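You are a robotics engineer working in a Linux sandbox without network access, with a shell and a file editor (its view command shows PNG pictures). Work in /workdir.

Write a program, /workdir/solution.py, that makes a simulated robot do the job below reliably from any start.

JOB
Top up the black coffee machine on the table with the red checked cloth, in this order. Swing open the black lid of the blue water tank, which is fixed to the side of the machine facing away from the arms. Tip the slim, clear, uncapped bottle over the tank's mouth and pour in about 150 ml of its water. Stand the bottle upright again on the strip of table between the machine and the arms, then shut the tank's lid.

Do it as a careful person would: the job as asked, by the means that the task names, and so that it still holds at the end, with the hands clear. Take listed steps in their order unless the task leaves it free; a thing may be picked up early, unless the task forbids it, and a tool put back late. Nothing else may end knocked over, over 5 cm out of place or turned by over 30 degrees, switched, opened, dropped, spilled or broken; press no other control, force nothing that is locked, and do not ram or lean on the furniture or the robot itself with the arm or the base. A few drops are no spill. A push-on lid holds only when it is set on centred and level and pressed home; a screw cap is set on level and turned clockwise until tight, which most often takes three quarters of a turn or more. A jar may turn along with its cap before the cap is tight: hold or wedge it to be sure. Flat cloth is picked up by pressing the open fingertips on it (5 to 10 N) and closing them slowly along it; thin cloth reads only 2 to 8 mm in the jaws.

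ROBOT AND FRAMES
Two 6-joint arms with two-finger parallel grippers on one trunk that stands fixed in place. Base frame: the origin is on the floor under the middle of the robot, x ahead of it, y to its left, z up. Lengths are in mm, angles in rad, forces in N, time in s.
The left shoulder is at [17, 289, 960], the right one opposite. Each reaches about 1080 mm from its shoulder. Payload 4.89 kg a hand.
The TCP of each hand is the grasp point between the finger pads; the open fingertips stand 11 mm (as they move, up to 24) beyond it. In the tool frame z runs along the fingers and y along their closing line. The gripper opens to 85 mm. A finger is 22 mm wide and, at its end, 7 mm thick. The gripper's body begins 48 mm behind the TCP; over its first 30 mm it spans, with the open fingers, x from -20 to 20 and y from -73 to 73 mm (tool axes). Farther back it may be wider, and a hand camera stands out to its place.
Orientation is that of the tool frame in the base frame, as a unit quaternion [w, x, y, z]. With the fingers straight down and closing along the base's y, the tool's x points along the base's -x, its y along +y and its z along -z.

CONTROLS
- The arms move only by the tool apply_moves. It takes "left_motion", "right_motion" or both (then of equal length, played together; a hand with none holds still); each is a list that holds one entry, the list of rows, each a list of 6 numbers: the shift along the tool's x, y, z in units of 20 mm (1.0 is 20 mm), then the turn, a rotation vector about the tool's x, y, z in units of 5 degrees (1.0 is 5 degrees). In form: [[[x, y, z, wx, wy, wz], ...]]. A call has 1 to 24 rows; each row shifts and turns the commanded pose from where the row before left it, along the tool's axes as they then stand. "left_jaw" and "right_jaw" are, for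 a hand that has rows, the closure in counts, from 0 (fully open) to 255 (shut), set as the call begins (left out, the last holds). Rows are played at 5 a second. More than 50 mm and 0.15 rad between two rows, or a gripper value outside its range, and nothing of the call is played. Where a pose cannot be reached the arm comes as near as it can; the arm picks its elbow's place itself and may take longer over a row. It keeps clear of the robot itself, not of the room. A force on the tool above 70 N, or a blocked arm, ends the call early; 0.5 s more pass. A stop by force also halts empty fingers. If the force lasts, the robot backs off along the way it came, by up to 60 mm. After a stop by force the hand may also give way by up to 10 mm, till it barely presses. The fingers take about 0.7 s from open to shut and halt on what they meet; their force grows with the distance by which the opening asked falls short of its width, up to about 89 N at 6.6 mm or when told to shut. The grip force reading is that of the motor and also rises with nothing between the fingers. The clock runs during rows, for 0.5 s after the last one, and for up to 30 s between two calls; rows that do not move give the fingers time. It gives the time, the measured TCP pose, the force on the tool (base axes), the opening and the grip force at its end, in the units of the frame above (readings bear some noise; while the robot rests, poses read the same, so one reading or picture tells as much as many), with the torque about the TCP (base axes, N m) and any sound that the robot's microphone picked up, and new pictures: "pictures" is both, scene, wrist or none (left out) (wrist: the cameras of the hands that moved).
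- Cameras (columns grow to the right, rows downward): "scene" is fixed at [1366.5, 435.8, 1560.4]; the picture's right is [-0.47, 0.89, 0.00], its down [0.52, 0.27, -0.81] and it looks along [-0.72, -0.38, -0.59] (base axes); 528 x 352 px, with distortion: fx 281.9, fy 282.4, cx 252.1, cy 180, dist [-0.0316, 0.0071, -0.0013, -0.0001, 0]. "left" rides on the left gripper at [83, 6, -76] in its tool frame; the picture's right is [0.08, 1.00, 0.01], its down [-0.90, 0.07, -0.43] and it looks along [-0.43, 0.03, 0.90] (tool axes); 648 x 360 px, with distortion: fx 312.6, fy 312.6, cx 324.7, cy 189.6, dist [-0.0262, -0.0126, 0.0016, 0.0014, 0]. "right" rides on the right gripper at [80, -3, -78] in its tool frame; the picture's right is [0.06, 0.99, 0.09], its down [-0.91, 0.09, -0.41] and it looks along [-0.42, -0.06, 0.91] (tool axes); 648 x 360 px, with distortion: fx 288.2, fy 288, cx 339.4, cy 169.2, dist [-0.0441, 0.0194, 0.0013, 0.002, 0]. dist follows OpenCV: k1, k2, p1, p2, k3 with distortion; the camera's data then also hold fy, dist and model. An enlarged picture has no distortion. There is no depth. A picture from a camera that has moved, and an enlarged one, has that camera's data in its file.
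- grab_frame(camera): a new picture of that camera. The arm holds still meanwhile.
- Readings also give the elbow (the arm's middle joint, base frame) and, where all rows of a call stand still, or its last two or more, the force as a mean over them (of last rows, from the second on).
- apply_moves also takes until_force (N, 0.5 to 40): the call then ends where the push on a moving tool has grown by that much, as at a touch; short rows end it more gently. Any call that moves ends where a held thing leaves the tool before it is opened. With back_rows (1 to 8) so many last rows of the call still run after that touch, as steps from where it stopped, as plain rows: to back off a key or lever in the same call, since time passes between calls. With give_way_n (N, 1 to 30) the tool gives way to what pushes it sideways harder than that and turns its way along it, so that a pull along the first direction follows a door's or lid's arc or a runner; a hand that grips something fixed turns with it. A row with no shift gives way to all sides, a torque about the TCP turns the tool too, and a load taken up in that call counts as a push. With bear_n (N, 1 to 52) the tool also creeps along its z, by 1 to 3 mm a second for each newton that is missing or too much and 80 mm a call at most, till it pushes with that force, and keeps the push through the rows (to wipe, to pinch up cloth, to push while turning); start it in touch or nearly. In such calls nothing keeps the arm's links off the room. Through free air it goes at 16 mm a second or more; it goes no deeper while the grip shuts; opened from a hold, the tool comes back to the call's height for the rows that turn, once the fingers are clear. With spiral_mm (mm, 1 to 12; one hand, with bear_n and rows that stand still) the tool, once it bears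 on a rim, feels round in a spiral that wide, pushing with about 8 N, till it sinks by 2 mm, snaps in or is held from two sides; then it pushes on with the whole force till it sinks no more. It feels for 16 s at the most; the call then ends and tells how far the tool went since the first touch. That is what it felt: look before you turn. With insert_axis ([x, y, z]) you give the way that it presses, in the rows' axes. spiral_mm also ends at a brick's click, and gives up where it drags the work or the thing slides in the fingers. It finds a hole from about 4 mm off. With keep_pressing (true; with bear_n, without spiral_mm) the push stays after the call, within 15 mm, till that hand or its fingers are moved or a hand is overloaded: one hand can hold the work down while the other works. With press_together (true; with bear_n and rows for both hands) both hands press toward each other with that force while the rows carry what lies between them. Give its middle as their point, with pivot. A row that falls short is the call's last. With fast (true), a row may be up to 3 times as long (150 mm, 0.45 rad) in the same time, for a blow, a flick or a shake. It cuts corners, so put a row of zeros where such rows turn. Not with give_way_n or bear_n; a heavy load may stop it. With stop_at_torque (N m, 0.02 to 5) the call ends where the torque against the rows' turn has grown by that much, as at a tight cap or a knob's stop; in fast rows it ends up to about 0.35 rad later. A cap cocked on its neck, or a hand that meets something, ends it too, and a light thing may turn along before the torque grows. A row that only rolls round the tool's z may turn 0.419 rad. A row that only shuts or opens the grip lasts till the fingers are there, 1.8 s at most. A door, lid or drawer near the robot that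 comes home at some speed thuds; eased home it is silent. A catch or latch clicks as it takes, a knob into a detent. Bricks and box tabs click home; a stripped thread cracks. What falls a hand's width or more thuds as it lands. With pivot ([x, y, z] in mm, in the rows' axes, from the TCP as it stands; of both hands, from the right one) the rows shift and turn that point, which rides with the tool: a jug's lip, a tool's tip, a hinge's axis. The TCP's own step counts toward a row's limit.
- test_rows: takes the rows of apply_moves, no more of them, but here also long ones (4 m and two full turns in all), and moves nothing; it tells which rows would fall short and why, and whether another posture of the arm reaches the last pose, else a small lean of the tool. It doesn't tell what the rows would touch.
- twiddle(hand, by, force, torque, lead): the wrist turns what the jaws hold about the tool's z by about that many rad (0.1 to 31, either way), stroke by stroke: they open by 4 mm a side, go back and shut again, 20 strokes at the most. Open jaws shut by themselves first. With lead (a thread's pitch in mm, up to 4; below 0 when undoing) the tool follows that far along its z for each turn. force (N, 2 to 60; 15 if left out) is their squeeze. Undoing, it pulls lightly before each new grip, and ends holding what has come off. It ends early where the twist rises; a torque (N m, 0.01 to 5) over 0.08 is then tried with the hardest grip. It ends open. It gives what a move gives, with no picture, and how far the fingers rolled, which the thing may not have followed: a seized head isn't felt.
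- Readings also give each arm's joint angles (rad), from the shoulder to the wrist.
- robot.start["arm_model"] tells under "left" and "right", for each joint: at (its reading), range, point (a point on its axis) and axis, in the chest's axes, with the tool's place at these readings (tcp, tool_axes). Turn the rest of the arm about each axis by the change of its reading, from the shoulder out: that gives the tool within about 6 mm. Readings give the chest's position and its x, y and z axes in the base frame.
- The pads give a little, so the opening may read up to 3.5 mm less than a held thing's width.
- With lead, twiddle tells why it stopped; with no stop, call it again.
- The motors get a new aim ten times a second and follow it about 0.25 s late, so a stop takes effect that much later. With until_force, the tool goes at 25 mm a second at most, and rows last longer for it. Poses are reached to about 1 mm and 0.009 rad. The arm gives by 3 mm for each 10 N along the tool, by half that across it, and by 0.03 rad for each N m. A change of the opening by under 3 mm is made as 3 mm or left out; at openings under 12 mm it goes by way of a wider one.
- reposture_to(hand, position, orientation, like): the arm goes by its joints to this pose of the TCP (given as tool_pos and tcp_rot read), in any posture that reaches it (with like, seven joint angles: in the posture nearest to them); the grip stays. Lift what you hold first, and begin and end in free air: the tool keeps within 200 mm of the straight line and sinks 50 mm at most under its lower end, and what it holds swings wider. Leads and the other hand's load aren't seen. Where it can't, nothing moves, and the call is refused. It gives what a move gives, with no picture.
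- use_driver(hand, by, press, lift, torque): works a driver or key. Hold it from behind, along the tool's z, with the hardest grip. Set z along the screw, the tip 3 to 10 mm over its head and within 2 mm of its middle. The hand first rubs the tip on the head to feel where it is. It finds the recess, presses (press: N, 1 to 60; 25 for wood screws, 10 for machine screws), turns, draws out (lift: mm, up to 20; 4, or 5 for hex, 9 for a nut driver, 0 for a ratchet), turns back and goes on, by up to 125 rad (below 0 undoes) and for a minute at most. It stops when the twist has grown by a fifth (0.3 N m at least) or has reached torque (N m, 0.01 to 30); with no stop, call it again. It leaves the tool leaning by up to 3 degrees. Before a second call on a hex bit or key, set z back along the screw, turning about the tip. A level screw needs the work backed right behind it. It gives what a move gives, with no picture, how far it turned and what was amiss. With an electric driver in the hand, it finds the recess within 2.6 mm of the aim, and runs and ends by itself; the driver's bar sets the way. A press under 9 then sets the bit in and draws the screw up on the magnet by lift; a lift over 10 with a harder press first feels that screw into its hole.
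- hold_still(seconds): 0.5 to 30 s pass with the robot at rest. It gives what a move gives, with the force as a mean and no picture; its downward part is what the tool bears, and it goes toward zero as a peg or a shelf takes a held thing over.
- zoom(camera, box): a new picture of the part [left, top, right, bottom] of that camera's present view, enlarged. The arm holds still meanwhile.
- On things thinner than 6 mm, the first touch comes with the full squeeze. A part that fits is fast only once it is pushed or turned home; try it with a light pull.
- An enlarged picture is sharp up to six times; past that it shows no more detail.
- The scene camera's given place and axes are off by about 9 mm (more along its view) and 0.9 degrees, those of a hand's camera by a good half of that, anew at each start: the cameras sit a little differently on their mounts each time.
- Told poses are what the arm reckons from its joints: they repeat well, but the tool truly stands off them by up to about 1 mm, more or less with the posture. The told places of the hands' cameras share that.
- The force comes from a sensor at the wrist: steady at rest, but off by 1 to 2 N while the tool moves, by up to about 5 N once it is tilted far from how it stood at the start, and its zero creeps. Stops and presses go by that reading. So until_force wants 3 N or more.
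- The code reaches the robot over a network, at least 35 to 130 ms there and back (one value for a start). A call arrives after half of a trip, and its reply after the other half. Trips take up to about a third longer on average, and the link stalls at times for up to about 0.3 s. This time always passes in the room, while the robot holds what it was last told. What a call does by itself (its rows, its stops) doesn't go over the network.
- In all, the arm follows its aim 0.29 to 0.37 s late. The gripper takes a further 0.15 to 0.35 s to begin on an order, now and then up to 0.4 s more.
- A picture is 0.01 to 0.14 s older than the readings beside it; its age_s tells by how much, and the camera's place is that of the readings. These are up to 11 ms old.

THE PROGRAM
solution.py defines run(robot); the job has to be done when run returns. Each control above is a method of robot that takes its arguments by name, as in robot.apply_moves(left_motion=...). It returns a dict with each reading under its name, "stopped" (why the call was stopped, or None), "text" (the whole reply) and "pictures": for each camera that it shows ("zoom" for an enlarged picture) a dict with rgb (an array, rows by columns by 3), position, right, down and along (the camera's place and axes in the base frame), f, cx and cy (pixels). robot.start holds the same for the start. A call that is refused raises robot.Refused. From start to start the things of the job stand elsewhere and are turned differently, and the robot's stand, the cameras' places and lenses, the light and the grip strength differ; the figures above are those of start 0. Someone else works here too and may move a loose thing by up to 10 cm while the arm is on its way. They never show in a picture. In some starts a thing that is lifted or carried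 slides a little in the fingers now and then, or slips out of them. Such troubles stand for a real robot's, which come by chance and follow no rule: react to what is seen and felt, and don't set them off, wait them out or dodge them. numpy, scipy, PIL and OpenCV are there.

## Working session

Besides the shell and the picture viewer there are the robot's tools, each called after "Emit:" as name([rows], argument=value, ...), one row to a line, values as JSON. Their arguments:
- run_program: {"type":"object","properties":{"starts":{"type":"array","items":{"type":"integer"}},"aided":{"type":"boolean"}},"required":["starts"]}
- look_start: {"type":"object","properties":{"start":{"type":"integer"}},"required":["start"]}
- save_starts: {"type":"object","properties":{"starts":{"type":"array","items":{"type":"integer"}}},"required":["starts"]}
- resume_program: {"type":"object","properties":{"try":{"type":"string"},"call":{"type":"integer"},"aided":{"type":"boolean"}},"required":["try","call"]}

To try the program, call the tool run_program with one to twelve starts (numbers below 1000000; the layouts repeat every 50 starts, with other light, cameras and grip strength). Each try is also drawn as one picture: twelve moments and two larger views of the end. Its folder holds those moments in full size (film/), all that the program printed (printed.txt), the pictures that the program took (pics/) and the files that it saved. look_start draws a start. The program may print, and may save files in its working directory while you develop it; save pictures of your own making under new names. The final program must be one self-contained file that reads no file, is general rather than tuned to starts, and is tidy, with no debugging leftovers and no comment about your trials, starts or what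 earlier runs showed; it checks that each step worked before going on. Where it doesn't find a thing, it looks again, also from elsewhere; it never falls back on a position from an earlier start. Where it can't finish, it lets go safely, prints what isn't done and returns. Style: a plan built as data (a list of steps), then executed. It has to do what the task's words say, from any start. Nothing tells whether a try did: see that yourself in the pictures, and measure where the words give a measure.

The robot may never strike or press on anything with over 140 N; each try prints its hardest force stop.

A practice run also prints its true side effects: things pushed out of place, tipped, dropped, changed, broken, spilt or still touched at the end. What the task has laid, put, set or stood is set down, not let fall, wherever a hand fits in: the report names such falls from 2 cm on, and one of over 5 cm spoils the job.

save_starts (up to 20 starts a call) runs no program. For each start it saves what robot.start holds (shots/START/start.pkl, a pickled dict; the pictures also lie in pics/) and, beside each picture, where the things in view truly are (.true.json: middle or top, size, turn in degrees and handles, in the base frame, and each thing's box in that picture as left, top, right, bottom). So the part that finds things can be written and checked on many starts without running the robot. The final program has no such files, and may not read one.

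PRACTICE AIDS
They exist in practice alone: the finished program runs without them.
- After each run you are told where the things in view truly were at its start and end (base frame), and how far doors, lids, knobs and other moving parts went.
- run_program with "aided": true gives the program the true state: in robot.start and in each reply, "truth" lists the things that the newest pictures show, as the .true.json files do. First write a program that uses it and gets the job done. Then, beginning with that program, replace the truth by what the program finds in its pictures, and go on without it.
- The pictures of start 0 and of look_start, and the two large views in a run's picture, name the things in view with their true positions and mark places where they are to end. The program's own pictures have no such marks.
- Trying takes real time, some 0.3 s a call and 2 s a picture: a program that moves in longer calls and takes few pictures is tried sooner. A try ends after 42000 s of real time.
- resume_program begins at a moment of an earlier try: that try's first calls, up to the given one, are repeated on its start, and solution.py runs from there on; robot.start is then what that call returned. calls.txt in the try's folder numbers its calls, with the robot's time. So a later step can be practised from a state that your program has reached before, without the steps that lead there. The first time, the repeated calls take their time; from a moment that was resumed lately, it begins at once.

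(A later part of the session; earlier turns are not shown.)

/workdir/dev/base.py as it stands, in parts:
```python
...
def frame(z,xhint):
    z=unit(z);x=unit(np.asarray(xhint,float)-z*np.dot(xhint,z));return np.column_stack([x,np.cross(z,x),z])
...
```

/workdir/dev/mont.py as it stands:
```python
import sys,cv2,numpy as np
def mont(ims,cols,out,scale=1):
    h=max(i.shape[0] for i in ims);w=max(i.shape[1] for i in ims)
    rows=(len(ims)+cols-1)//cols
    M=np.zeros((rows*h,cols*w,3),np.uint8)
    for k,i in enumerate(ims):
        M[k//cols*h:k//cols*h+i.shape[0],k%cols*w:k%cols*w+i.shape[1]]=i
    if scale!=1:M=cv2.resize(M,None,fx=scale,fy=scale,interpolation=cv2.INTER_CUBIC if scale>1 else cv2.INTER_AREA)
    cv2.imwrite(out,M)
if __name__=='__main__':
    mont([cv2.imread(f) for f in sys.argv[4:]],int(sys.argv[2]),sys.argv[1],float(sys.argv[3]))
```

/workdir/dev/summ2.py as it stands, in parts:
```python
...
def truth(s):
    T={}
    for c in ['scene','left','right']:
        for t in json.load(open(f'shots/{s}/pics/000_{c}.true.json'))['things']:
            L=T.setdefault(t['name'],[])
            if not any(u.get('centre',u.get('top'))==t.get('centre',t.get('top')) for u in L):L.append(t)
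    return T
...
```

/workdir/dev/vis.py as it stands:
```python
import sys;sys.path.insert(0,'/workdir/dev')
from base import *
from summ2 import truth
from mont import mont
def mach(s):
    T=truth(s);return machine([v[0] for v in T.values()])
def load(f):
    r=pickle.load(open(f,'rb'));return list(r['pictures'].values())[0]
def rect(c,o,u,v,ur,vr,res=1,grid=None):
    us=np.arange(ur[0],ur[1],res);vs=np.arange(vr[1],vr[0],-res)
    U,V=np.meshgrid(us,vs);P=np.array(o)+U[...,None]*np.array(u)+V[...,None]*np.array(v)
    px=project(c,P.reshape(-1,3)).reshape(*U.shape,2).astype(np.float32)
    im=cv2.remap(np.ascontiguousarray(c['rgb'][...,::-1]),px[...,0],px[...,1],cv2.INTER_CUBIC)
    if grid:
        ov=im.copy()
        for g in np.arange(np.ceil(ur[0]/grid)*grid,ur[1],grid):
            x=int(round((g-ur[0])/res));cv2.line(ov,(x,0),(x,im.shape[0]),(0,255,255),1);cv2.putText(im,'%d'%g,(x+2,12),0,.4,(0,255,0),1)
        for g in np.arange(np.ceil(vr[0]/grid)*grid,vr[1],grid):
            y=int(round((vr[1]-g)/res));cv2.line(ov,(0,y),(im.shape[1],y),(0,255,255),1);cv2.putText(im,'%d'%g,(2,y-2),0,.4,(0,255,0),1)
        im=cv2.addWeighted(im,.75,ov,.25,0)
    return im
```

View /workdir/pics/a5.png

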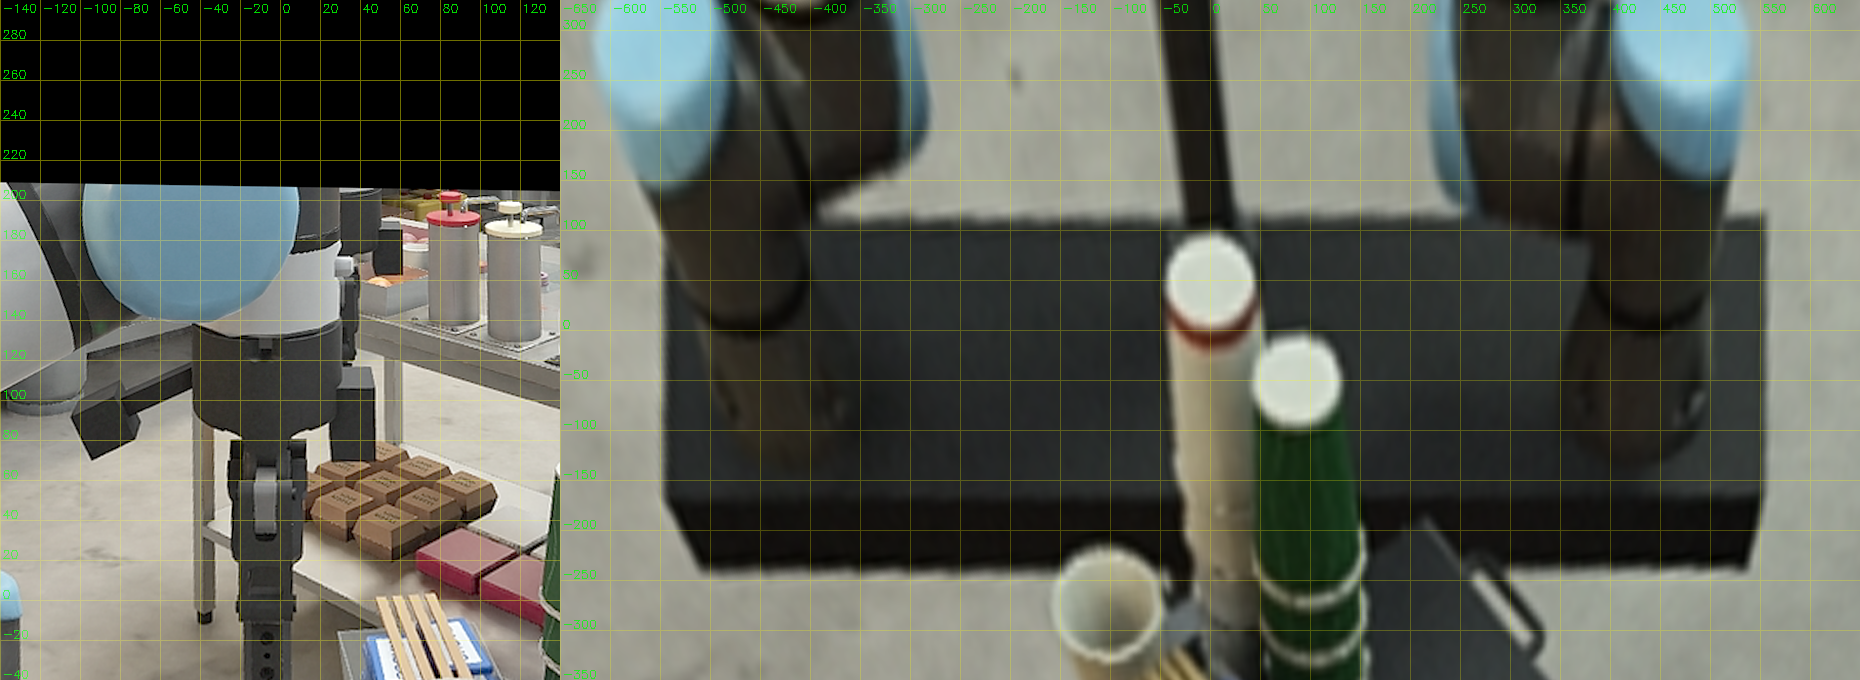

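```bash
cd /workdir && mkdir -p src && cat > src/p1_geom.py <<'E'
"""Top up the coffee machine: open the tank, pour 150 ml, stand the bottle back, shut the tank.

Lengths are in mm, angles in rad, forces in N, volumes in ml.
Machine frame: the origin lies on the lid's hinge, x runs along the hinge toward the machine's
back, y points from the machine toward the tank, z is up.
Bottle frame: the origin is the middle of its foot, z runs toward its mouth.
"""
import itertools
from dataclasses import dataclass, field, replace

import cv2
import numpy as np
from scipy import ndimage, optimize
from scipy.spatial.transform import Rotation

DEG = np.pi / 180
X, Y, Z = np.eye(3)


class Failed(Exception):
    """A step could not be done."""


# ---------------------------------------------------------------- geometry

def turn(axis, angle):
    """Pose(s) turned about the coordinate axis 0, 1 or 2."""
    angle = np.asarray(angle, float)
    pose = np.zeros(angle.shape + (4, 4))
    i, j = (axis + 1) % 3, (axis + 2) % 3
    pose[..., axis, axis] = pose[..., 3, 3] = 1
    pose[..., i, i] = pose[..., j, j] = np.cos(angle)
    pose[..., j, i] = np.sin(angle)
    pose[..., i, j] = -np.sin(angle)
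    return pose


def shift(x, y, z):
    """Pose(s) shifted along the axes."""
    offset = np.stack(np.broadcast_arrays(x, y, z), -1)
    pose = np.tile(np.eye(4), offset.shape[:-1] + (1, 1))
    pose[..., :3, 3] = offset
    return pose


def make_pose(position, axes):
    pose = np.eye(4)
    pose[:3, :3], pose[:3, 3] = axes, position
    return pose


def twist(vector):
    """The pose of a shift and a rotation vector."""
    return make_pose(vector[:3], Rotation.from_rotvec(vector[3:]).as_matrix())


def step_between(a, b):
    """Shift and rotation vector that lead from pose(s) a to b, in a's axes."""
    step = np.linalg.inv(a) @ b
    return np.concatenate([step[..., :3, 3], Rotation.from_matrix(step[..., :3, :3]).as_rotvec()], -1)


def carry(pose, points):
    """Points of a frame, as its parent frame sees them."""
    return np.asarray(points, float) @ pose[:3, :3].T + pose[:3, 3]


def straight(a, b, mm=30.0, rad=0.1):
    """Poses on the straight way from a (left out) to b."""
    step = step_between(a, b)
    count = int(np.ceil(max(np.linalg.norm(step[:3]) / mm, np.linalg.norm(step[3:]) / rad, 1)))
    return np.array([a @ twist(step * k / count) for k in range(1, count + 1)])


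def grid(*axes):
    """All combinations of the axes' values, one to a row."""
    return np.array(list(itertools.product(*axes)), float)
E
cat > src/p2_arm.py <<'E'


# ---------------------------------------------------------------- the arms

SIDES = {"left": 1, "right": -1}
OTHER = {"left": "right", "right": "left"}
UPPER_ARM, FOREARM, WRIST_SIDE, WRIST_LINK, HAND_LENGTH = 425.0, 392.0, 134.0, 100.0, 242.0
JOINT_LOW = np.array([-2.967, -1.658, 0.035, -1.152, -2.967, -3.054])
JOINT_HIGH = np.array([2.967, 1.955, 2.862, 4.765, 2.967, 3.054])
FINGERS_DOWN = turn(1, np.pi)
OPEN = 85.0


def shoulder(hand):
    return np.array([60.0, 420.0 * SIDES[hand], 960.0])


def arm_links(hand, joints):
    """Frames of the upper arm, forearm, wrist and tool."""
    s, q = SIDES[hand], np.moveaxis(np.asarray(joints), -1, 0)
    upper = shift(*shoulder(hand)) @ turn(2, -s * q[0]) @ turn(1, q[1])
    fore = upper @ shift(0, 0, UPPER_ARM) @ turn(1, q[2])
    wrist = fore @ shift(0, -s * WRIST_SIDE, FOREARM) @ turn(1, -q[3])
    tool = (wrist @ shift(WRIST_LINK, 0, 0) @ turn(0, s * (q[4] - np.pi / 2)) @ turn(2, s * q[5])
            @ (FINGERS_DOWN @ shift(0, 0, HAND_LENGTH)))
    return upper, fore, wrist, tool


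def tool_pose(hand, joints):
    return arm_links(hand, joints)[3]


def solve_arm(hand, pose, flip=1):
    """Joint angles for tool pose(s); NaN where out of reach."""
    s = SIDES[hand]
    wrist = pose[..., :3, 3] - HAND_LENGTH * pose[..., :3, 2] - shoulder(hand)
    radius = np.hypot(wrist[..., 0], wrist[..., 1])
    with np.errstate(invalid="ignore"):
        heading = np.arctan2(wrist[..., 1], wrist[..., 0]) + s * np.arcsin(WRIST_SIDE / radius)
        rest = turn(2, -heading) @ pose @ FINGERS_DOWN
        bend = np.arctan2(-rest[..., 1, 2], flip * np.hypot(rest[..., 0, 2], rest[..., 2, 2]))
        pitch = np.arctan2(flip * rest[..., 0, 2], flip * rest[..., 2, 2])
        rest = turn(0, -bend) @ turn(1, -pitch) @ rest
        out = np.sqrt(radius ** 2 - WRIST_SIDE ** 2) - WRIST_LINK * np.cos(pitch)
        up = wrist[..., 2] + WRIST_LINK * np.sin(pitch)
        elbow = np.arccos((out ** 2 + up ** 2 - UPPER_ARM ** 2 - FOREARM ** 2) / (2 * UPPER_ARM * FOREARM))
    lean = np.arctan2(out, up) - np.arctan2(FOREARM * np.sin(elbow), UPPER_ARM + FOREARM * np.cos(elbow))
    return np.stack([-s * heading, lean, elbow, (lean + elbow - pitch + 1.335) % (2 * np.pi) - 1.335,
                     (s * bend + 1.5 * np.pi) % (2 * np.pi) - np.pi, s * np.arctan2(rest[..., 1, 0], rest[..., 0, 0])], -1)


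def joint_room(joints):
    """How far the joints stay from their limits, a stretched elbow and a straight wrist."""
    room = np.minimum(joints - JOINT_LOW, JOINT_HIGH - joints).min(-1)
    room = np.minimum(room, np.minimum(joints[..., 2] - 0.2, np.abs(joints[..., 4]) - 0.15))
    return np.nan_to_num(room, nan=-1.0)


def ball_chain(a, b, radius, count):
    return np.c_[np.linspace(a, b, count), np.full(count, float(radius))]


def hand_balls(width):
    """Balls (x, y, z, radius) that cover a hand, in its tool frame."""
    half = width / 2
    finger = np.array([[0, half + 2, 4, 12], [0, half + 5, -14, 14], [0, half + 10, -34, 20],
                       [0, 40 + half / 3, -52, 22], [0, 42, -72, 22], [0, 14, -68, 22]])
    rest = [[0, 0, -104, 42], [0, 0, -140, 42], [0, 0, -176, 42], [0, 0, -210, 42], [84, 0, -88, 28],
            [55, 0, -105, 18], [-42, 0, -92, 26]]
    return np.vstack([finger, finger * [1, -1, 1, 1], rest])


def place_balls(frames, balls):
    centres = np.einsum("...ij,kj->...ki", frames[..., :3, :3], balls[:, :3]) + frames[..., None, :3, 3]
    return np.concatenate([centres, np.broadcast_to(balls[:, 3:], centres.shape[:-1] + (1,))], -1)


def arm_balls(hand, joints, tool_balls):
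    """Balls that cover the upper arm, forearm, wrist and tool, in the base frame."""
    s = SIDES[hand]
    upper = np.vstack([ball_chain([0, 0, 0], [0, -s * 150, 0], 68, 3),
                       ball_chain([0, -s * 138, 70], [0, -s * 138, 355], 50, 6),
                       ball_chain([0, -s * 150, UPPER_ARM], [0, -s * 10, UPPER_ARM], 66, 3)])
    fore = ball_chain([0, -s * 7, 70], [0, -s * 7, FOREARM - 55], 44, 6)
    wrist = np.vstack([ball_chain([0, s * 145, 0], [0, s * 45, 0], 48, 3), ball_chain([-15, 0, 0], [100, 0, 0], 50, 3)])
    return [place_balls(f, b) for f, b in zip(arm_links(hand, joints), (upper, fore, wrist, tool_balls))]


def ball_gap(a, b):
    """Least gap between two sets of balls."""
    squares = ((a[..., :3] ** 2).sum(-1)[..., :, None] + (b[..., :3] ** 2).sum(-1)[..., None, :]
               - 2 * a[..., :3] @ np.swapaxes(b[..., :3], -1, -2))
    return (np.sqrt(np.abs(squares)) - a[..., :, None, 3] - b[..., None, :, 3]).min((-1, -2))


def box_gap(balls, boxes):
    """Least gap between balls and boxes (x from, to, y from, to, z from, to)."""
    gap = np.inf
    for box in np.asarray(boxes, float):
        outside = np.maximum(np.maximum(box[0::2] - balls[..., :3], balls[..., :3] - box[1::2]), 0)
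        gap = np.minimum(gap, (np.sqrt(np.einsum("...i,...i", outside, outside)) - balls[..., 3]).min(-1))
    return gap
E
cat > dev/study.py <<'E'
import sys;sys.path.insert(0,'/workdir/dev')
from vis import mach
exec(open('/workdir/src/p1_geom.py').read());exec(open('/workdir/src/p2_arm.py').read())
np.set_printoptions(suppress=True,linewidth=200,precision=2)
TZ=-347.5
BOX=[[-300,296,-415,165,-1100,TZ],[-82,138,-222,0,TZ,22],[-212,-70,-168,-18,TZ,-285],[-160,-80,-132,-52,TZ,-195],[-185,-70,-142,-42,-160,-28],[-10,60,-240,-200,-170,-100],
 [-80,-2,-100,-23,0,212],[-2,76,-96,-18,0,212],[-80,0,-212,-126,0,108],[-8,140,-212,-118,0,92],[-60,190,-345,-222,TZ,TZ+32]]
TANK=[[-58,122,-5,113,TZ,-17]]
STAND=[[-110,170,-550,550,735,800],[-70,20,-35,35,0,1900],[-15,135,345,495,790,960],[-15,135,-495,-345,790,960],[-900,-230,-2000,2000,0,3000]]
BOT=np.vstack([ball_chain([0,0,36],[0,0,122],42,4),[[0,0,158,29],[0,0,182,23]],[[27*np.cos(a),27*np.sin(a),12,14] for a in np.arange(8)*np.pi/4]])
def clear(hand,Q,Mi,tb,boxes,lid=None):
    u,f,w,t=arm_balls(hand,Q,tb)
    allb=np.concatenate([u[...,3:,:],f,w,t],-2)
    m=allb.copy();m[...,:3]=carry(Mi,allb[...,:3])
    g=np.minimum(box_gap(m,boxes),box_gap(allb[...,2:,:],STAND))
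    g=np.minimum(g,ball_gap(np.concatenate([w,t],-2),u))
    g=np.minimum(g,ball_gap(t,f)+10)
    if lid is not None:
        m[...,:3]=carry(turn(0,-lid),m[...,:3]);g=np.minimum(g,box_gap(m,[[-60,124,0,117,-15,1],[-15,77,0,140,-14,0]]))
    return g
def world(s):
    P,M,T=mach(s);return make_pose(P,M),T
def evaluate(hand,poses,flip,fn):
    Q=solve_arm(hand,poses,flip)
    room=joint_room(Q).min(-1);jump=np.nan_to_num(np.abs(np.diff(Q,axis=-2)).max((-1,-2)),nan=9)
    ok=(room>0.02)&(jump<0.9);g=np.full(len(Q),-99.)
    if ok.any():g[ok]=fn(Q[ok]).min(-1)
    return Q,room,g
if __name__=='__main__':
  C=grid(np.arange(-100,101,10)*DEG,[0,np.pi],np.array([-20,0,20])*DEG,np.array([-20,0,20])*DEG)
  ang=np.linspace(0,80,9)*DEG
  for s in range(30):
    M,T=world(s);Mi=np.linalg.inv(M);out=[]
    gx=31+np.clip(C[:,0]/(60*DEG),-1,1)*30
    lean=C[:,2:3]+(C[:,3:4]-C[:,2:3])*ang/ang[-1]
    poses=M@turn(0,ang)[None]@shift(gx,133,-7)[:,None]@turn(0,lean)@(turn(2,-C[:,0])@turn(0,np.pi/2)@turn(2,C[:,1]))[:,None]@shift(0,0,-10)
    for hand in SIDES:
      for flip in (1,-1):
        Q,room,g=evaluate(hand,poses,flip,lambda Q:clear(hand,Q,Mi,hand_balls(20)[[2,3,4,5,8,9,10,11,12,13,14,15,16,17,18]],BOX+TANK))
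        sc=np.minimum(np.minimum(room*100,g*2),30)
        rigid=(C[:,2]==0)&(C[:,3]==0)
        k=np.argmax(np.where(rigid,sc,-999)-0.1*np.abs(C[:,0]))
        out.append('%s%+d: a=%4.0f room %.2f gap %3.0f n=%2d any %4.0f'%(hand[0],flip,C[k,0]/DEG,room[k],g[k],(sc[rigid]>12).sum(),sc.max()))
    print('%2d'%s,' | '.join(out))
E
time python3 dev/study.py
```

```text
 0 l+1: a=  40 room 0.07 gap  -2 n= 0 any   30 | l-1: a= -60 room 0.17 gap  -6 n= 0 any   27 | r+1: a= -40 room 0.10 gap  -3 n= 0 any   27 | r-1: a= -60 room 0.04 gap  -6 n= 0 any   18
 1 l+1: a= 100 room 0.05 gap -13 n= 0 any  -26 | l-1: a=   0 room -1.00 gap -99 n= 0 any   -4 | r+1: a=  70 room 0.41 gap  15 n= 3 any   30 | r-1: a=  70 room 0.41 gap  15 n= 3 any   30
 2 l+1: a=  50 room 0.10 gap   8 n= 0 any   30 | l-1: a= -50 room 0.13 gap  -5 n= 0 any   27 | r+1: a= -50 room 0.19 gap  -5 n= 0 any   27 | r-1: a= -60 room 0.15 gap  -6 n= 0 any   18
 3 l+1: a=  50 room 0.13 gap   8 n= 1 any   30 | l-1: a=  90 room 0.09 gap  -2 n= 0 any   27 | r+1: a= -40 room 0.11 gap  -3 n= 0 any   27 | r-1: a= -60 room 0.30 gap  -6 n= 0 any   18
 4 l+1: a=   0 room -1.00 gap -99 n= 0 any  -40 | l-1: a=   0 room -1.00 gap -99 n= 0 any  -20 | r+1: a=  60 room 0.31 gap  18 n= 4 any   30 | r-1: a=  60 room 0.23 gap  18 n= 4 any   30
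 5 l+1: a=-100 room 0.04 gap -14 n= 0 any    4 | l-1: a=-100 room 0.04 gap -14 n= 0 any  -20 | r+1: a=  60 room 0.37 gap  18 n= 6 any   30 | r-1: a=  60 room 0.17 gap  18 n= 6 any   30
 6 l+1: a=   0 room -1.00 gap -99 n= 0 any -198 | l-1: a=   0 room -1.00 gap -99 n= 0 any -198 | r+1: a= 100 room 0.03 gap -13 n= 0 any   18 | r-1: a= 100 room 0.03 gap -13 n= 0 any   -4
 7 l+1: a=   0 room -1.00 gap -99 n= 0 any  -40 | l-1: a=   0 room -1.00 gap -99 n= 0 any  -20 | r+1: a= 100 room 0.02 gap -13 n= 0 any    2 | r-1: a= 100 room 0.02 gap -13 n= 0 any   -4
 8 l+1: a=-100 room 0.03 gap -14 n= 0 any   -2 | l-1: a=-100 room 0.03 gap -14 n= 0 any  -20 | r+1: a=  70 room 0.17 gap  15 n= 2 any   30 | r-1: a=  70 room 0.12 gap  15 n= 2 any   17
 9 l+1: a= -30 room 0.38 gap  -2 n= 0 any   30 | l-1: a= -60 room 0.19 gap  -6 n= 0 any   27 | r+1: a= -40 room 0.09 gap  -3 n= 0 any   27 | r-1: a= -70 room 0.54 gap  -8 n= 0 any    9
10 l+1: a= -80 room 0.07 gap -10 n= 0 any   -2 | l-1: a= -80 room 0.07 gap -10 n= 0 any   -2 | r+1: a= 100 room 0.10 gap -13 n= 0 any    8 | r-1: a= 100 room 0.10 gap -13 n= 0 any   -4
11 l+1: a=   0 room -1.00 gap -99 n= 0 any  -40 | l-1: a=-100 room 0.03 gap -14 n= 0 any  -20 | r+1: a= 100 room 0.02 gap -13 n= 0 any    3 | r-1: a= 100 room 0.02 gap -13 n= 0 any   -4
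12 l+1: a=-100 room 0.03 gap -14 n= 0 any  -25 | l-1: a=-100 room 0.03 gap -14 n= 0 any  -20 | r+1: a= 100 room 0.03 gap -13 n= 0 any    2 | r-1: a= 100 room 0.03 gap -13 n= 0 any   -4
13 l+1: a=   0 room -1.00 gap -99 n= 0 any -198 | l-1: a=   0 room -1.00 gap -99 n= 0 any -198 | r+1: a=  70 room 0.28 gap  15 n= 2 any   30 | r-1: a=  70 room 0.28 gap  15 n= 2 any   30
14 l+1: a= -40 room 0.18 gap  -3 n= 0 any   30 | l-1: a= -70 room 0.39 gap  -8 n= 0 any    8 | r+1: a=   0 room -1.00 gap -99 n= 0 any -198 | r-1: a=   0 room -1.00 gap -99 n= 0 any -198
15 l+1: a=-100 room 0.03 gap -14 n= 0 any  -20 | l-1: a=-100 room 0.03 gap -14 n= 0 any  -20 | r+1: a=  80 room 0.03 gap   8 n= 0 any   19 | r-1: a=  80 room 0.03 gap   8 n= 0 any    3
16 l+1: a=-100 room 0.07 gap -14 n= 0 any  -20 | l-1: a=-100 room 0.07 gap -14 n= 0 any  -20 | r+1: a=  80 room 0.06 gap   8 n= 0 any    8 | r-1: a=  80 room 0.06 gap   8 n= 0 any    8
17 l+1: a=   0 room -1.00 gap -99 n= 0 any -198 | l-1: a=   0 room -1.00 gap -99 n= 0 any -198 | r+1: a=  80 room 0.06 gap   8 n= 0 any   24 | r-1: a=  80 room 0.06 gap   8 n= 0 any    8
18 l+1: a=-100 room 0.02 gap -14 n= 0 any   -2 | l-1: a=-100 room 0.02 gap -14 n= 0 any  -20 | r+1: a= 100 room 0.03 gap -13 n= 0 any   17 | r-1: a= 100 room 0.03 gap -13 n= 0 any   -4
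19 l+1: a= -70 room 0.09 gap  -8 n= 0 any   20 | l-1: a= -70 room 0.09 gap  -8 n= 0 any    8 | r+1: a=   0 room -1.00 gap -99 n= 0 any -198 | r-1: a=   0 room -1.00 gap -99 n= 0 any -198
20 l+1: a= -30 room 0.11 gap  -2 n= 0 any   30 | l-1: a= -60 room 0.20 gap  -6 n= 0 any   18 | r+1: a=-100 room 0.21 gap -45 n= 0 any  -78 | r-1: a=-100 room 0.03 gap -14 n= 0 any  -20
21 l+1: a=   0 room -1.00 gap -99 n= 0 any -198 | l-1: a=   0 room -1.00 gap -99 n= 0 any -198 | r+1: a=  70 room 0.07 gap  15 n= 0 any   15 | r-1: a= 100 room 0.04 gap -13 n= 0 any    6
22 l+1: a=   0 room -1.00 gap -99 n= 0 any  -25 | l-1: a=-100 room 0.03 gap -14 n= 0 any  -20 | r+1: a=  60 room 0.35 gap  18 n= 4 any   30 | r-1: a=  60 room 0.19 gap  18 n= 4 any   30
23 l+1: a=   0 room -1.00 gap -99 n= 0 any   -2 | l-1: a=   0 room -1.00 gap -99 n= 0 any   -2 | r+1: a=  70 room 0.11 gap  15 n= 0 any   28 | r-1: a= 100 room 0.06 gap -13 n= 0 any   12
24 l+1: a= -30 room 0.33 gap  -2 n= 0 any   30 | l-1: a= -60 room 0.18 gap  -6 n= 0 any   27 | r+1: a= -40 room 0.06 gap  -3 n= 0 any   27 | r-1: a= -60 room 0.35 gap  -6 n= 0 any   18
25 l+1: a=   0 room -1.00 gap -99 n= 0 any -198 | l-1: a=   0 room -1.00 gap -99 n= 0 any -198 | r+1: a=  80 room 0.27 gap   8 n= 1 any   30 | r-1: a=  80 room 0.27 gap   8 n= 1 any   28
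26 l+1: a=   0 room -1.00 gap -99 n= 0 any   -2 | l-1: a=   0 room -1.00 gap -99 n= 0 any   -7 | r+1: a=  70 room 0.09 gap  15 n= 0 any   26 | r-1: a= 100 room 0.08 gap -13 n= 0 any    9
27 l+1: a= -30 room 0.36 gap  -2 n= 0 any   30 | l-1: a= -60 room 0.14 gap  -6 n= 0 any   27 | r+1: a= -40 room 0.07 gap  -3 n= 0 any   27 | r-1: a= -60 room 0.02 gap  -6 n= 0 any   18
28 l+1: a= -40 room 0.20 gap  -3 n= 0 any   30 | l-1: a= -70 room 0.39 gap  -8 n= 0 any    9 | r+1: a=   0 room -1.00 gap -99 n= 0 any -198 | r-1: a=   0 room -1.00 gap -99 n= 0 any -198
29 l+1: a=-100 room 0.03 gap -14 n= 0 any  -25 | l-1: a=-100 room 0.03 gap -14 n= 0 any  -20 | r+1: a= 100 room 0.03 gap -13 n= 0 any    2 | r-1: a= 100 room 0.03 gap -13 n= 0 any   -4
real	0m2.730s
user	0m2.580s
sys	0m0.237s
```

```bash
cd /workdir && cat > dev/study2.py <<'E'
from study import *
def grip(pitch,roll,h=95):
    return shift(0,0,h)@turn(1,np.pi/2+pitch)@turn(2,roll)   # tool in bottle frame, z toward +x
TILT=np.array([30,45,60,70,78,85,92,100,106])*DEG
def pour(chi,spin,lift=0):
    h=-17+18+lift+np.maximum(195*np.cos(TILT),-65*np.abs(np.cos(TILT))*.3)+20*np.sin(TILT)
    return shift(32,58,0)@turn(2,chi)[:,None]@(shift(-20,0,h)@turn(1,TILT)@shift(-19,0,-195))[None]@turn(2,spin)[:,None]
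if __name__=='__main__':
  PS=np.arange(0,360,15)*DEG
  C=grid(np.arange(-210,31,15)*DEG,np.arange(-120,121,15)*DEG)
  for s in range(30):
    M,T=world(s);Mi=np.linalg.inv(M);out=[]
    b=carry(Mi,T['soda bottle']['centre'])
    for hand in SIDES:
      for flip in (1,-1):
        best=[]
        for pitch in (0,10,20,30):
          for roll in (0,180):
            G=grip(pitch*DEG,roll*DEG);Gi=np.linalg.inv(G)
            poses=M@shift(b[0],b[1],TZ)@turn(2,PS)[:,None]@np.array([G@shift(0,0,-80),G,shift(0,0,60)@G])[None]
            Q,room,g=evaluate(hand,poses,flip,lambda Q:clear(hand,Q,Mi,hand_balls(85),BOX+TANK))
            sc=np.minimum(np.minimum(room*100,g),30)
            if sc.max()<5:continue
            tb=np.vstack([hand_balls(76),place_balls(Gi,BOT)])
            Q2,room2,g2=evaluate(hand,M@pour(C[:,0],C[:,1])@G,flip,lambda Q:clear(hand,Q,Mi,tb,BOX+TANK,80*DEG))
            sc2=np.minimum(np.minimum(room2*100,g2*2),30)
            k=sc2.argmax()
            best.append((min(sc.max(),sc2.max()),(sc>10).sum(),(sc2>10).sum(),pitch,roll,PS[sc.argmax()]/DEG,C[k,0]/DEG,C[k,1]/DEG))
        if best and max(best)[0]>0:out.append('%s%+d: '%(hand[0],flip)+'sc %2.0f n %2d/%2d p%2d r%3d psi%4.0f chi%4.0f spin%4.0f'%max(best)+' (%d)'%sum(x[0]>10 for x in best))
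    print('%2d'%s,' | '.join(out))
E
cd dev && sed -i "s#f'shots/#f'/workdir/shots/#" summ2.py && time python3 study2.py
```

```text
 0 l+1: sc 19 n  2/45 p30 r  0 psi   0 chi-150 spin  30 (4) | l-1: sc 10 n  1/35 p 0 r180 psi 330 chi-135 spin  60 (1) | r+1: sc 30 n  9/ 4 p20 r180 psi  15 chi-120 spin  60 (6) | r-1: sc 30 n  7/ 3 p10 r180 psi   0 chi-105 spin  90 (6)
 1 
 2 l+1: sc 30 n  3/48 p30 r  0 psi   0 chi-150 spin  30 (4) | l-1: sc 30 n  1/34 p10 r180 psi 330 chi-150 spin  60 (6) | r+1: sc 30 n  7/ 4 p10 r180 psi  75 chi-105 spin  60 (6) | r-1: sc 30 n  7/ 3 p10 r180 psi   0 chi-105 spin  90 (4)
 3 l+1: sc 21 n  1/48 p30 r  0 psi   0 chi-150 spin  30 (4) | l-1: sc 21 n  1/28 p20 r180 psi 330 chi-135 spin  60 (3) | r+1: sc 30 n  4/ 7 p10 r180 psi  75 chi-120 spin  75 (6) | r-1: sc 30 n  7/ 3 p10 r180 psi   0 chi-105 spin  90 (6)
 4 l+1: sc 24 n  5/ 1 p30 r  0 psi   0 chi -90 spin  90 (2) | l-1: sc  9 n  0/ 0 p 0 r180 psi  45 chi -75 spin 105 (0) | r+1: sc 25 n  2/ 6 p30 r  0 psi  15 chi -90 spin -75 (4) | r-1: sc 10 n  3/ 1 p20 r180 psi 120 chi -90 spin -90 (2)
 5 l+1: sc 30 n  5/ 4 p30 r  0 psi 345 chi-105 spin  75 (6) | l-1: sc  9 n  2/ 0 p20 r  0 psi  15 chi -75 spin  90 (0) | r-1: sc  6 n  0/ 1 p20 r180 psi 150 chi -90 spin -90 (0)
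 6 r+1: sc 30 n  6/ 5 p30 r  0 psi  45 chi -90 spin -75 (4) | r-1: sc 14 n  1/ 1 p 0 r180 psi 135 chi-105 spin -90 (1)
 7 l+1: sc 24 n 10/ 1 p30 r  0 psi   0 chi -90 spin  90 (2) | r+1: sc 25 n  2/ 5 p30 r  0 psi 150 chi -90 spin -75 (3) | r-1: sc  9 n  3/ 0 p10 r180 psi 150 chi-105 spin -90 (0)
 8 l+1: sc 24 n  7/ 2 p20 r180 psi   0 chi -90 spin  90 (6) | l-1: sc  9 n  1/ 0 p10 r180 psi  15 chi -75 spin  90 (0) | r+1: sc 11 n  1/ 6 p30 r  0 psi 150 chi -90 spin -75 (1) | r-1: sc  9 n  0/ 0 p10 r180 psi 135 chi-105 spin -90 (0)
 9 r+1: sc 30 n  6/ 2 p20 r180 psi  15 chi-105 spin  60 (6) | r-1: sc 30 n  5/ 3 p10 r180 psi  15 chi -90 spin  90 (4)
10 l+1: sc 19 n  2/ 4 p30 r  0 psi   0 chi -90 spin  90 (5) | l-1: sc  9 n  1/ 0 p10 r180 psi  15 chi -75 spin  90 (0) | r-1: sc  9 n  0/ 0 p10 r180 psi 135 chi-105 spin -90 (0)
11 l+1: sc 24 n  7/ 1 p30 r  0 psi   0 chi -90 spin  90 (2) | r+1: sc 18 n  2/ 5 p30 r  0 psi  30 chi -90 spin -75 (3) | r-1: sc  9 n  3/ 0 p10 r180 psi 120 chi-105 spin -90 (0)
12 l+1: sc 25 n  8/ 2 p20 r180 psi 315 chi -90 spin  90 (6) | l-1: sc  9 n  1/ 0 p10 r180 psi  15 chi -90 spin 105 (0) | r+1: sc 21 n  2/ 2 p30 r180 psi 165 chi -75 spin -90 (2) | r-1: sc  9 n  3/ 0 p10 r180 psi 135 chi -90 spin-105 (0)
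13 
14 l+1: sc 30 n  9/15 p30 r  0 psi   0 chi-135 spin  75 (5) | l-1: sc 30 n  6/ 5 p10 r180 psi   0 chi-105 spin  90 (4)
15 l+1: sc 26 n  9/ 2 p20 r180 psi 165 chi -90 spin  90 (6) | l-1: sc  6 n  0/ 0 p10 r180 psi  15 chi -75 spin  90 (0) | r+1: sc 28 n  1/ 5 p30 r  0 psi 165 chi -90 spin -75 (2) | r-1: sc  9 n  2/ 0 p10 r180 psi 150 chi-105 spin -90 (0)
16 l+1: sc 29 n  8/ 2 p30 r  0 psi   0 chi -90 spin  75 (6) | r+1: sc 26 n  2/ 5 p30 r  0 psi  15 chi -90 spin -75 (2) | r-1: sc  9 n  4/ 0 p10 r180 psi 135 chi-105 spin -90 (0)
17 r+1: sc 30 n  9/ 5 p30 r  0 psi  30 chi -90 spin -75 (4) | r-1: sc  9 n  3/ 0 p10 r180 psi 120 chi-105 spin -90 (0)
18 l+1: sc 14 n  1/ 2 p30 r180 psi  15 chi-105 spin  90 (2) | l-1: sc  9 n  1/ 0 p10 r180 psi  45 chi -90 spin 105 (0) | r+1: sc 14 n  1/ 3 p30 r180 psi  15 chi -75 spin -75 (2) | r-1: sc  6 n  0/ 0 p20 r180 psi 105 chi -90 spin-105 (0)
19 l+1: sc 30 n 10/ 9 p30 r  0 psi  75 chi-120 spin  75 (6) | l-1: sc 26 n  7/ 2 p20 r180 psi  15 chi -90 spin  90 (4)
20 l+1: sc 30 n  4/19 p30 r  0 psi  30 chi-150 spin  75 (4) | l-1: sc 25 n  2/12 p 0 r180 psi  15 chi-135 spin  90 (6)
21 l+1: sc 24 n  8/ 1 p30 r  0 psi   0 chi -90 spin  90 (2) | r+1: sc 18 n  2/ 5 p30 r  0 psi 135 chi -90 spin -75 (2) | r-1: sc  9 n  2/ 0 p10 r180 psi 120 chi-105 spin -90 (0)
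22 l+1: sc 24 n  7/ 2 p30 r  0 psi   0 chi -90 spin  90 (3) | r+1: sc 27 n  1/ 6 p30 r  0 psi  30 chi -90 spin -75 (2) | r-1: sc 15 n  1/ 2 p20 r180 psi 120 chi -90 spin -90 (2)
23 l+1: sc 24 n  5/ 4 p30 r  0 psi 345 chi -90 spin  90 (5) | l-1: sc  9 n  1/ 0 p10 r180 psi  15 chi -75 spin  90 (0) | r+1: sc  9 n  0/ 5 p30 r180 psi 165 chi -75 spin -90 (0) | r-1: sc 19 n  1/ 2 p20 r180 psi 135 chi -90 spin -90 (1)
24 l+1: sc 30 n  3/45 p30 r  0 psi 345 chi-150 spin  30 (4) | l-1: sc 27 n  1/33 p 0 r180 psi 330 chi-135 spin  60 (2) | r+1: sc 30 n 11/ 4 p20 r180 psi  60 chi-120 spin  60 (6) | r-1: sc 30 n  9/ 5 p20 r180 psi   0 chi-105 spin  90 (6)
25 r+1: sc 18 n  2/35 p20 r  0 psi 105 chi-135 spin  15 (4) | r-1: sc 12 n  1/ 7 p10 r180 psi 135 chi -90 spin -90 (2)
26 l+1: sc 24 n  5/ 4 p30 r  0 psi   0 chi -90 spin  90 (5) | l-1: sc  9 n  1/ 0 p10 r180 psi 105 chi -75 spin  90 (0)
27 l+1: sc 19 n  1/45 p30 r  0 psi   0 chi-150 spin  30 (4) | l-1: sc 15 n  1/27 p10 r180 psi 330 chi-150 spin  60 (1) | r+1: sc 30 n  9/ 4 p20 r180 psi  60 chi-120 spin  60 (6) | r-1: sc 30 n  8/ 4 p10 r180 psi   0 chi-105 spin  90 (6)
28 l+1: sc 30 n  7/16 p30 r  0 psi   0 chi-135 spin  75 (4) | l-1: sc 30 n  5/ 6 p10 r180 psi   0 chi-105 spin  90 (4)
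29 l+1: sc 24 n  3/ 2 p30 r  0 psi  15 chi -90 spin  90 (5) | r+1: sc 22 n  1/ 5 p30 r  0 psi  30 chi -90 spin -75 (3)
real	0m20.616s
user	0m19.719s
sys	0m0.864s
```

```bash
cd /workdir/dev && cat > study3.py <<'E'
from study2 import *
import study2
study2.TILT=np.array([60,70,78,85,92,100,106])*DEG
PS=np.arange(0,360,15)*DEG
CH=np.arange(-210,31,15);SP=np.arange(-120,121,15)
C=grid(CH*DEG,SP*DEG)
for s in map(int,sys.argv[1:]):
    M,T=world(s);Mi=np.linalg.inv(M)
    b=carry(Mi,T['soda bottle']['centre'])
    for hand in SIDES:
        print(s,hand)
        blocks=[];head=[]
        for pitch,roll,flip in [(10,0,1),(30,0,1),(10,180,1),(30,180,1),(10,180,-1),(30,180,-1)]:
            G=grip(pitch*DEG,roll*DEG);Gi=np.linalg.inv(G)
            poses=M@shift(b[0],b[1],TZ)@turn(2,PS)[:,None]@np.array([G@shift(0,0,-70),G,shift(0,0,60)@G])[None]
            Q,room,g=evaluate(hand,poses,flip,lambda Q:clear(hand,Q,Mi,hand_balls(85),BOX+TANK))
            sym=lambda r,g:' ' if r<=-1 else '.' if r<0.06 or g<-90 else 'x' if g<0 else 'o' if g<10 else '#'
            head.append(''.join(map(sym,room,g)))
            tb=np.vstack([hand_balls(76),place_balls(Gi,BOT)])
            Q2,room2,g2=evaluate(hand,M@pour(C[:,0],C[:,1])@G,flip,lambda Q:clear(hand,Q,Mi,tb,BOX+TANK,80*DEG))
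            blocks.append(np.array(list(map(sym,room2,g2))).reshape(len(CH),-1))
        print('     '+'|'.join(head))
        for i,c in enumerate(CH):
            if any((B[i]!=' ').any() for B in blocks):print('%4d '%c+'|'.join(''.join(B[i]).ljust(24) for B in blocks))
E
python3 study3.py 1 13 12
```

```text
1 left
       .xo#..o..xxx..xx.     |.###########oxxxxxxx    |  ####..#....x..xx.     |##########..#xxxxxxx    |   ###..#####x..x       |   #..#######xx..       
-210 ....xxxx                | xxxxx                  |....xxxx                | xxxx.                  |x...                    |xxx                     
-195 .xxxxxxx                |....xxx                 |.xxxxxxx                |.....xx                 |xxxx.                   |....                    
-180 xxxxxxxx                |.xxxxxxx                |xxxxxxxx                |.xxxxxxx                |xxxxx                   |.xxx.                   
-165 xxxxxxxx                |xxxxxxxx                |xxxxxxxx                |xxxxxxxx                |xxxxx                   |xxxx.                   
-150 xxxxxxx                 |xxxxxxxx                |xxxxxxx                 |xxxxxxxx                |xxxx.                   |xxxx                    
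-135 xxxxxxx                 |xxxxxxx                 |xxxxxxx                 |xxxxxxx                 |xxxx                    |xxxx                    
-120 .xxxxx                  |xxxxxx.                 |.xxxxx                  |xxxxxx.                 |xxx                     |xxx                     
-105   xxx                   |xxxxxx                  |  xxx                   |xxxxxx                  |xx                      |xx                      
 -90                         |  xxx                   |                        |  xxx                   |x                       |x                       
 -75                         |                        |                        |                        |                        |x               .       
 -60                         |             x          |                        |             x          |                        |                x       
 -45                         |            xxx         |                        |            xxx         |               xx       |                x       
 -30             xxx         |           xxxxx.       |            xxx         |           xxxxx.       |               xx       |               xx       
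 -15            xxxxx        |          .xxxxxx       |           xxxxx        |          .xxxxxx       |              xxx       |              xxx       
   0           xxxxxxx       |          xxxxxxx       |          xxxxxxx       |          xxxxxxx       |             xxxx       |             xxxx       
  15           xxxxxxx       |         xxxxxxxx       |          xxxxxxx       |         xxxxxxxx       |            .xxxx       |             xxxx       
  30          xxxxxxxx       |         xxxxxxxx       |         xxxxxxxx       |         xxxxxxxx       |            xxxxx       |            .xxxx       
1 right
                             |             .          |                        |             .          |                        |                        
-210           xxxxxx        |                        |          ..xxxx        |                        |             xxxx       |               .x       
-195             ..          |                        |            ..          |                        |.             xxx       |                        
-180    xxx                  |                        |   xx.                  |                        |xx                      |                        
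-165   ..xxx                 |    .                   |  ..xxx                 |    .                   |x..                     |.                       
-150 xxxxxxxx                |  ..xx.                 |xxxxxxxx                |  ..xx.                 |xxxx                    |.                       
-135 xxxxxxxo                |.xxxxxx                 |xxxxxxxx                |.xxxxxx                 |xxxxx                   |.xx.                    
-120 xxxoooo#                |xxxxxxxx                |xxxxxxxx                |xxxxxxxx                |xxxxx                   |xxxx                    
-105 xo######                |xxxoxxxx                |xxoxxxxx                |xxxxxxxx                |xxoxx                   |xxxx                    
 -90 x######                 |xx##oxx.                |xo##oox                 |xxoooxx.                |xo##                    |xxoo                    
 -75 o#####.                 |xx####o                 |xo####.                 |xx##oox                 |xo#.                    |xx#.                    
 -60  ####.                  |x#####                  | o###.                  |xo####                  |xo#                     |xo#                     
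 -45   ##.                   | o###.                  |  ##.                   | o###.                  |xo                      |xo                      
 -30                         |  o#.                   |                        |  o#.                   |x.                      |x                       
 -15                         |                        |                        |                        |                        |x                       
   0                         |                        |                        |                        |                        |                .       
  15                         |            .xx         |                        |            .xx         |                x       |                x       
  30             .xx         |           .xxxx.       |            .xx         |           .xxxx.       |               xx       |               xx       
13 left
        xo..ooxxxxx..x       |  ##########oxxxx       |   ##..##...xx..x       |  ########.##xxxx       |    #..######x.         |     .#######xx         
-210   ..xx                  |                        |  ..xx                  |                        |x.                      |                        
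-195  xxxxx.                 |   .x.                  | xxxxx.                 |   .x.                  |xxx                     |.                       
-180 xxxxxxx                 | xxxxx                  |xxxxxxx                 | xxxxx                  |xxxx                    |x                       
-165 xxxxxxx                 | xxxxx.                 |xxxxxxx                 | xxxxx.                 |xxxx                    |xx                      
-150 .xxxxx                  | xxxxx                  |.xxxxx                  | xxxxx                  |xxx                     |xx                      
-135  xxxx                   | xxxx                   | xxxx                   | xxxx                   |xx                      |xx                      
-120                         |  xx                    |                        |  xx                    |x                       |x                       
 -15              .          |            .xx         |             .          |            .xx         |                x       |                x       
   0             xxxx        |            xxxx        |            xxxx        |            xxxx        |               xx       |               xx       
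  15            xxxxxx       |           xxxxx.       |           xxxxxx       |           xxxxx.       |              xxx       |               xx       
  30           xxxxxxx       |          .xxxxx.       |          xxxxxxx       |          .xxxxx.       |             xxxx       |               xx       
13 right
                .xxx.        |          .xxxxxx       |           .....        |          .x..xxx       |            xxx         |                        
-210        .xxxxxxxxx       |           xxxxx        |       ....xxxxxx       |           xxxxx        |x.          xxxxx       |             xxxx       
-195   xxxxxxxxxxxxxx        |                        |  xxxx...xxxxxxx        |                        |xxx          xxxx       |               .x       
-180  ..xxxxxxx              |   xx.                  | ..x...xxx              |   xx.                  |.x..          xxx       |xx                      
-165 ...xxxxxx               | ...xxx                 |...xxxxxx               | .....x                 |x..x.                   |...                     
-150 xxxxxxxxo               |....xxxx                |xxxxxxxxx               |....xxxx                |xxxxx                   |....                    
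-135 xxxxxxxo#               |xxxxxxxxx               |xxxxxxxxx               |xxxxxxxxx               |xxxxx.                  |xxxxx                   
-120 xxxoooo##               |xxxxxxxxx               |xxxxxxxxx               |xxxxxxxxx               |xxxxxx                  |xxxxx.                  
-105 xo#######               |xxxoxxxxx               |xxoxxxxxx               |xxxxxxxxx               |xxoxx.                  |xxxxx                   
 -90 x#######                |xx##oxxx                |xo##ooxx                |xxoooxxx                |xo##o                   |xxooo                   
 -75 o######                 |xx####ox                |xo####o                 |xx##ooxx                |xo##                    |xx##                    
 -60 ######                  |x######                 |xo####                  |xo####o                 |xo#                     |xo#.                    
 -45   ###                   |xo#####                 |  ###                   |xo####o                 |xo                      |xo#             .       
 -30    .                    | .o###                  |   #                    | .o###                  |x.                      |xx              .       
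 -15                         |   o         x          |                        |   o         x          |x.              .       |x               x       
   0              x          |            xxx         |             x          |            xxx         |               xx       |.              xx       
  15             xxx         |           xxxxxx       |            xxx         |           xxxxxx       |               xx       |.              xx       
  30            xxxxx.       |          xxxxxxx       |           xxxxx.       |          xxxxxxx       |              xxx       |              xxx       
12 left
     xx.  x.x..xxx.........xx|#o.. .xo###oxxx....x####|##.  ..x..#oxxxxxxxxo###|#o.. .xo####xxxxxxxx####|.#.  .oo...xx...........|###xx####o...xx....x....
-210 xxxxxxxx                |xxxxxxxx                |xxxxxxxx                |xxxxxxxx                |xxxxx                   |xxxx.                   
-195 xxxxxxx                 |xxxxxxxx                |xxxxxxx                 |xxxxxxxx                |xxxx                    |xxxx                    
-180 xxxxxx                  |xxxxxxx                 |xxxxxx                  |xxxxxxx                 |xxx                     |xxx.                    
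-165  xxxx                   |xxxxxx                  | xxxx                   |xxxxxx                  |xx.                     |xxx                     
-150   xx                    | xxxx.                  |  xx                    | xxxx.                  |xx                      |xx                      
-135                         |  xx                    |                        |  xx                    |x                       |x               .       
-120                         |                        |                        |                        |                        |.               x       
-105                         |            .##         |                        |            .##         |               .x       |                x       
 -90              ##         |           xo##x        |             ##         |           xooox        |               ox       |               xx       
 -75            .###o        |          .xxxxxx       |           .xxox        |          .xxxxxx       |              oxx       |              xxx       
 -60            xoxxxx       |          xxxxxxx       |           xxxxxx       |          xxxxxxx       |              xxx       |             xxxx       
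 -45           xxxxxxx       |         xxxxxxxx       |          xxxxxxx       |         xxxxxxxx       |             xxxx       |             xxxx       
 -30          xxxxxxxx       |         xxxxxxxx       |         xxxxxxxx       |         xxxxxxxx       |            xxxxx       |            xxxxx       
 -15         xxxxxxxxx       |        .xxxxxxxx       |        xxxxxxxxx       |        .xxxxxxxx       |           .xxxxx       |            xxxxx       
   0         .xxxxxxxx       |         xxxxxxxx       |        .xxxxxxxx       |         xxxxxxxx       |            xxxxx       |            .xxxx       
  15          xxxxxxxx       |          xxx...        |         xxxxxxxx       |          xxx...        |            xxxxx       |             ....       
  30          xxxxxx.        |           xx.          |         xxxxxx.        |           ...          |             xx.x       |               ..       
12 right
        xx.xxxxxxx..xxx      |  xxxxxxxx#ooxxxxxx     |   xx.xx....x..xxx      |  xxxxxxx..##xxxxxx     |    x.xxo###x..xx       |    ..xx###xxxx.x       
-210 ..xxxxxx.               |   .xxx                 |..xxxxxx.               |   ...x                 |x.xx                    |..                      
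-195 xxxxxxxxx               | ...xxxx                |xxxxxxxxx               | ...xxxx                |xxxxx                   |....                    
-180 xxxxxxxxx               |xxxxxxxx                |xxxxxxxxx               |xxxxxxxx                |xxxxx.                  |xxxxx                   
-165 xxxxxxxxx               |xxxxxxxxx               |xxxxxxxxx               |xxxxxxxxx               |xxxxx.                  |xxxxx                   
-150 xxxxxxxx                |xxxxxxxx                |xxxxxxxx                |xxxxxxxx                |xxxxx                   |xxxxx                   
-135 xxxxxxx.                |xxxxxxxx                |xxxxxxx.                |xxxxxxxx                |xxxx.                   |xxxx                    
-120 xxxoooo                 |xxxxxxx                 |xxxxxxx                 |xxxxxxx                 |xxxx                    |xxxx                    
-105  o####                  |xxxoxxx                 | xoxxx                  |xxxxxxx                 |xxo                     |xxx                     
 -90   ###                   |.x##ox                  |  ##o                   |.xooox                  |xo                      |xx                      
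 -75                         |  ###                   |                        |  ##o                   |x.                      |x.                      
 -60                         |   .         .          |                        |   .         .          |                        |x               x       
 -45                         |            xxx         |                        |            xxx         |                x       |.               x       
 -30             xxx         |           xxxxxx       |            xxx         |           xxxxxx       |               xx       |               xx       
 -15            xxxxx        |          xxxxxxx       |           xxxxx        |          xxxxxxx       |              xxx       |              xxx       
   0           xxxxxxx       |          xxxxxxx       |          xxxxxxx       |          xxxxxxx       |             xxxx       |             xxxx       
  15          .xxxxxxx       |         xxxxxxxx       |         .xxxxxxx       |         xxxxxxxx       |            .xxxx       |             xxxx       
  30          xxxxxxxx       |         xxxxxxxx       |         xxxxxxxx       |         xxxxxxxx       |            xxxxx       |            xxxxx       
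```

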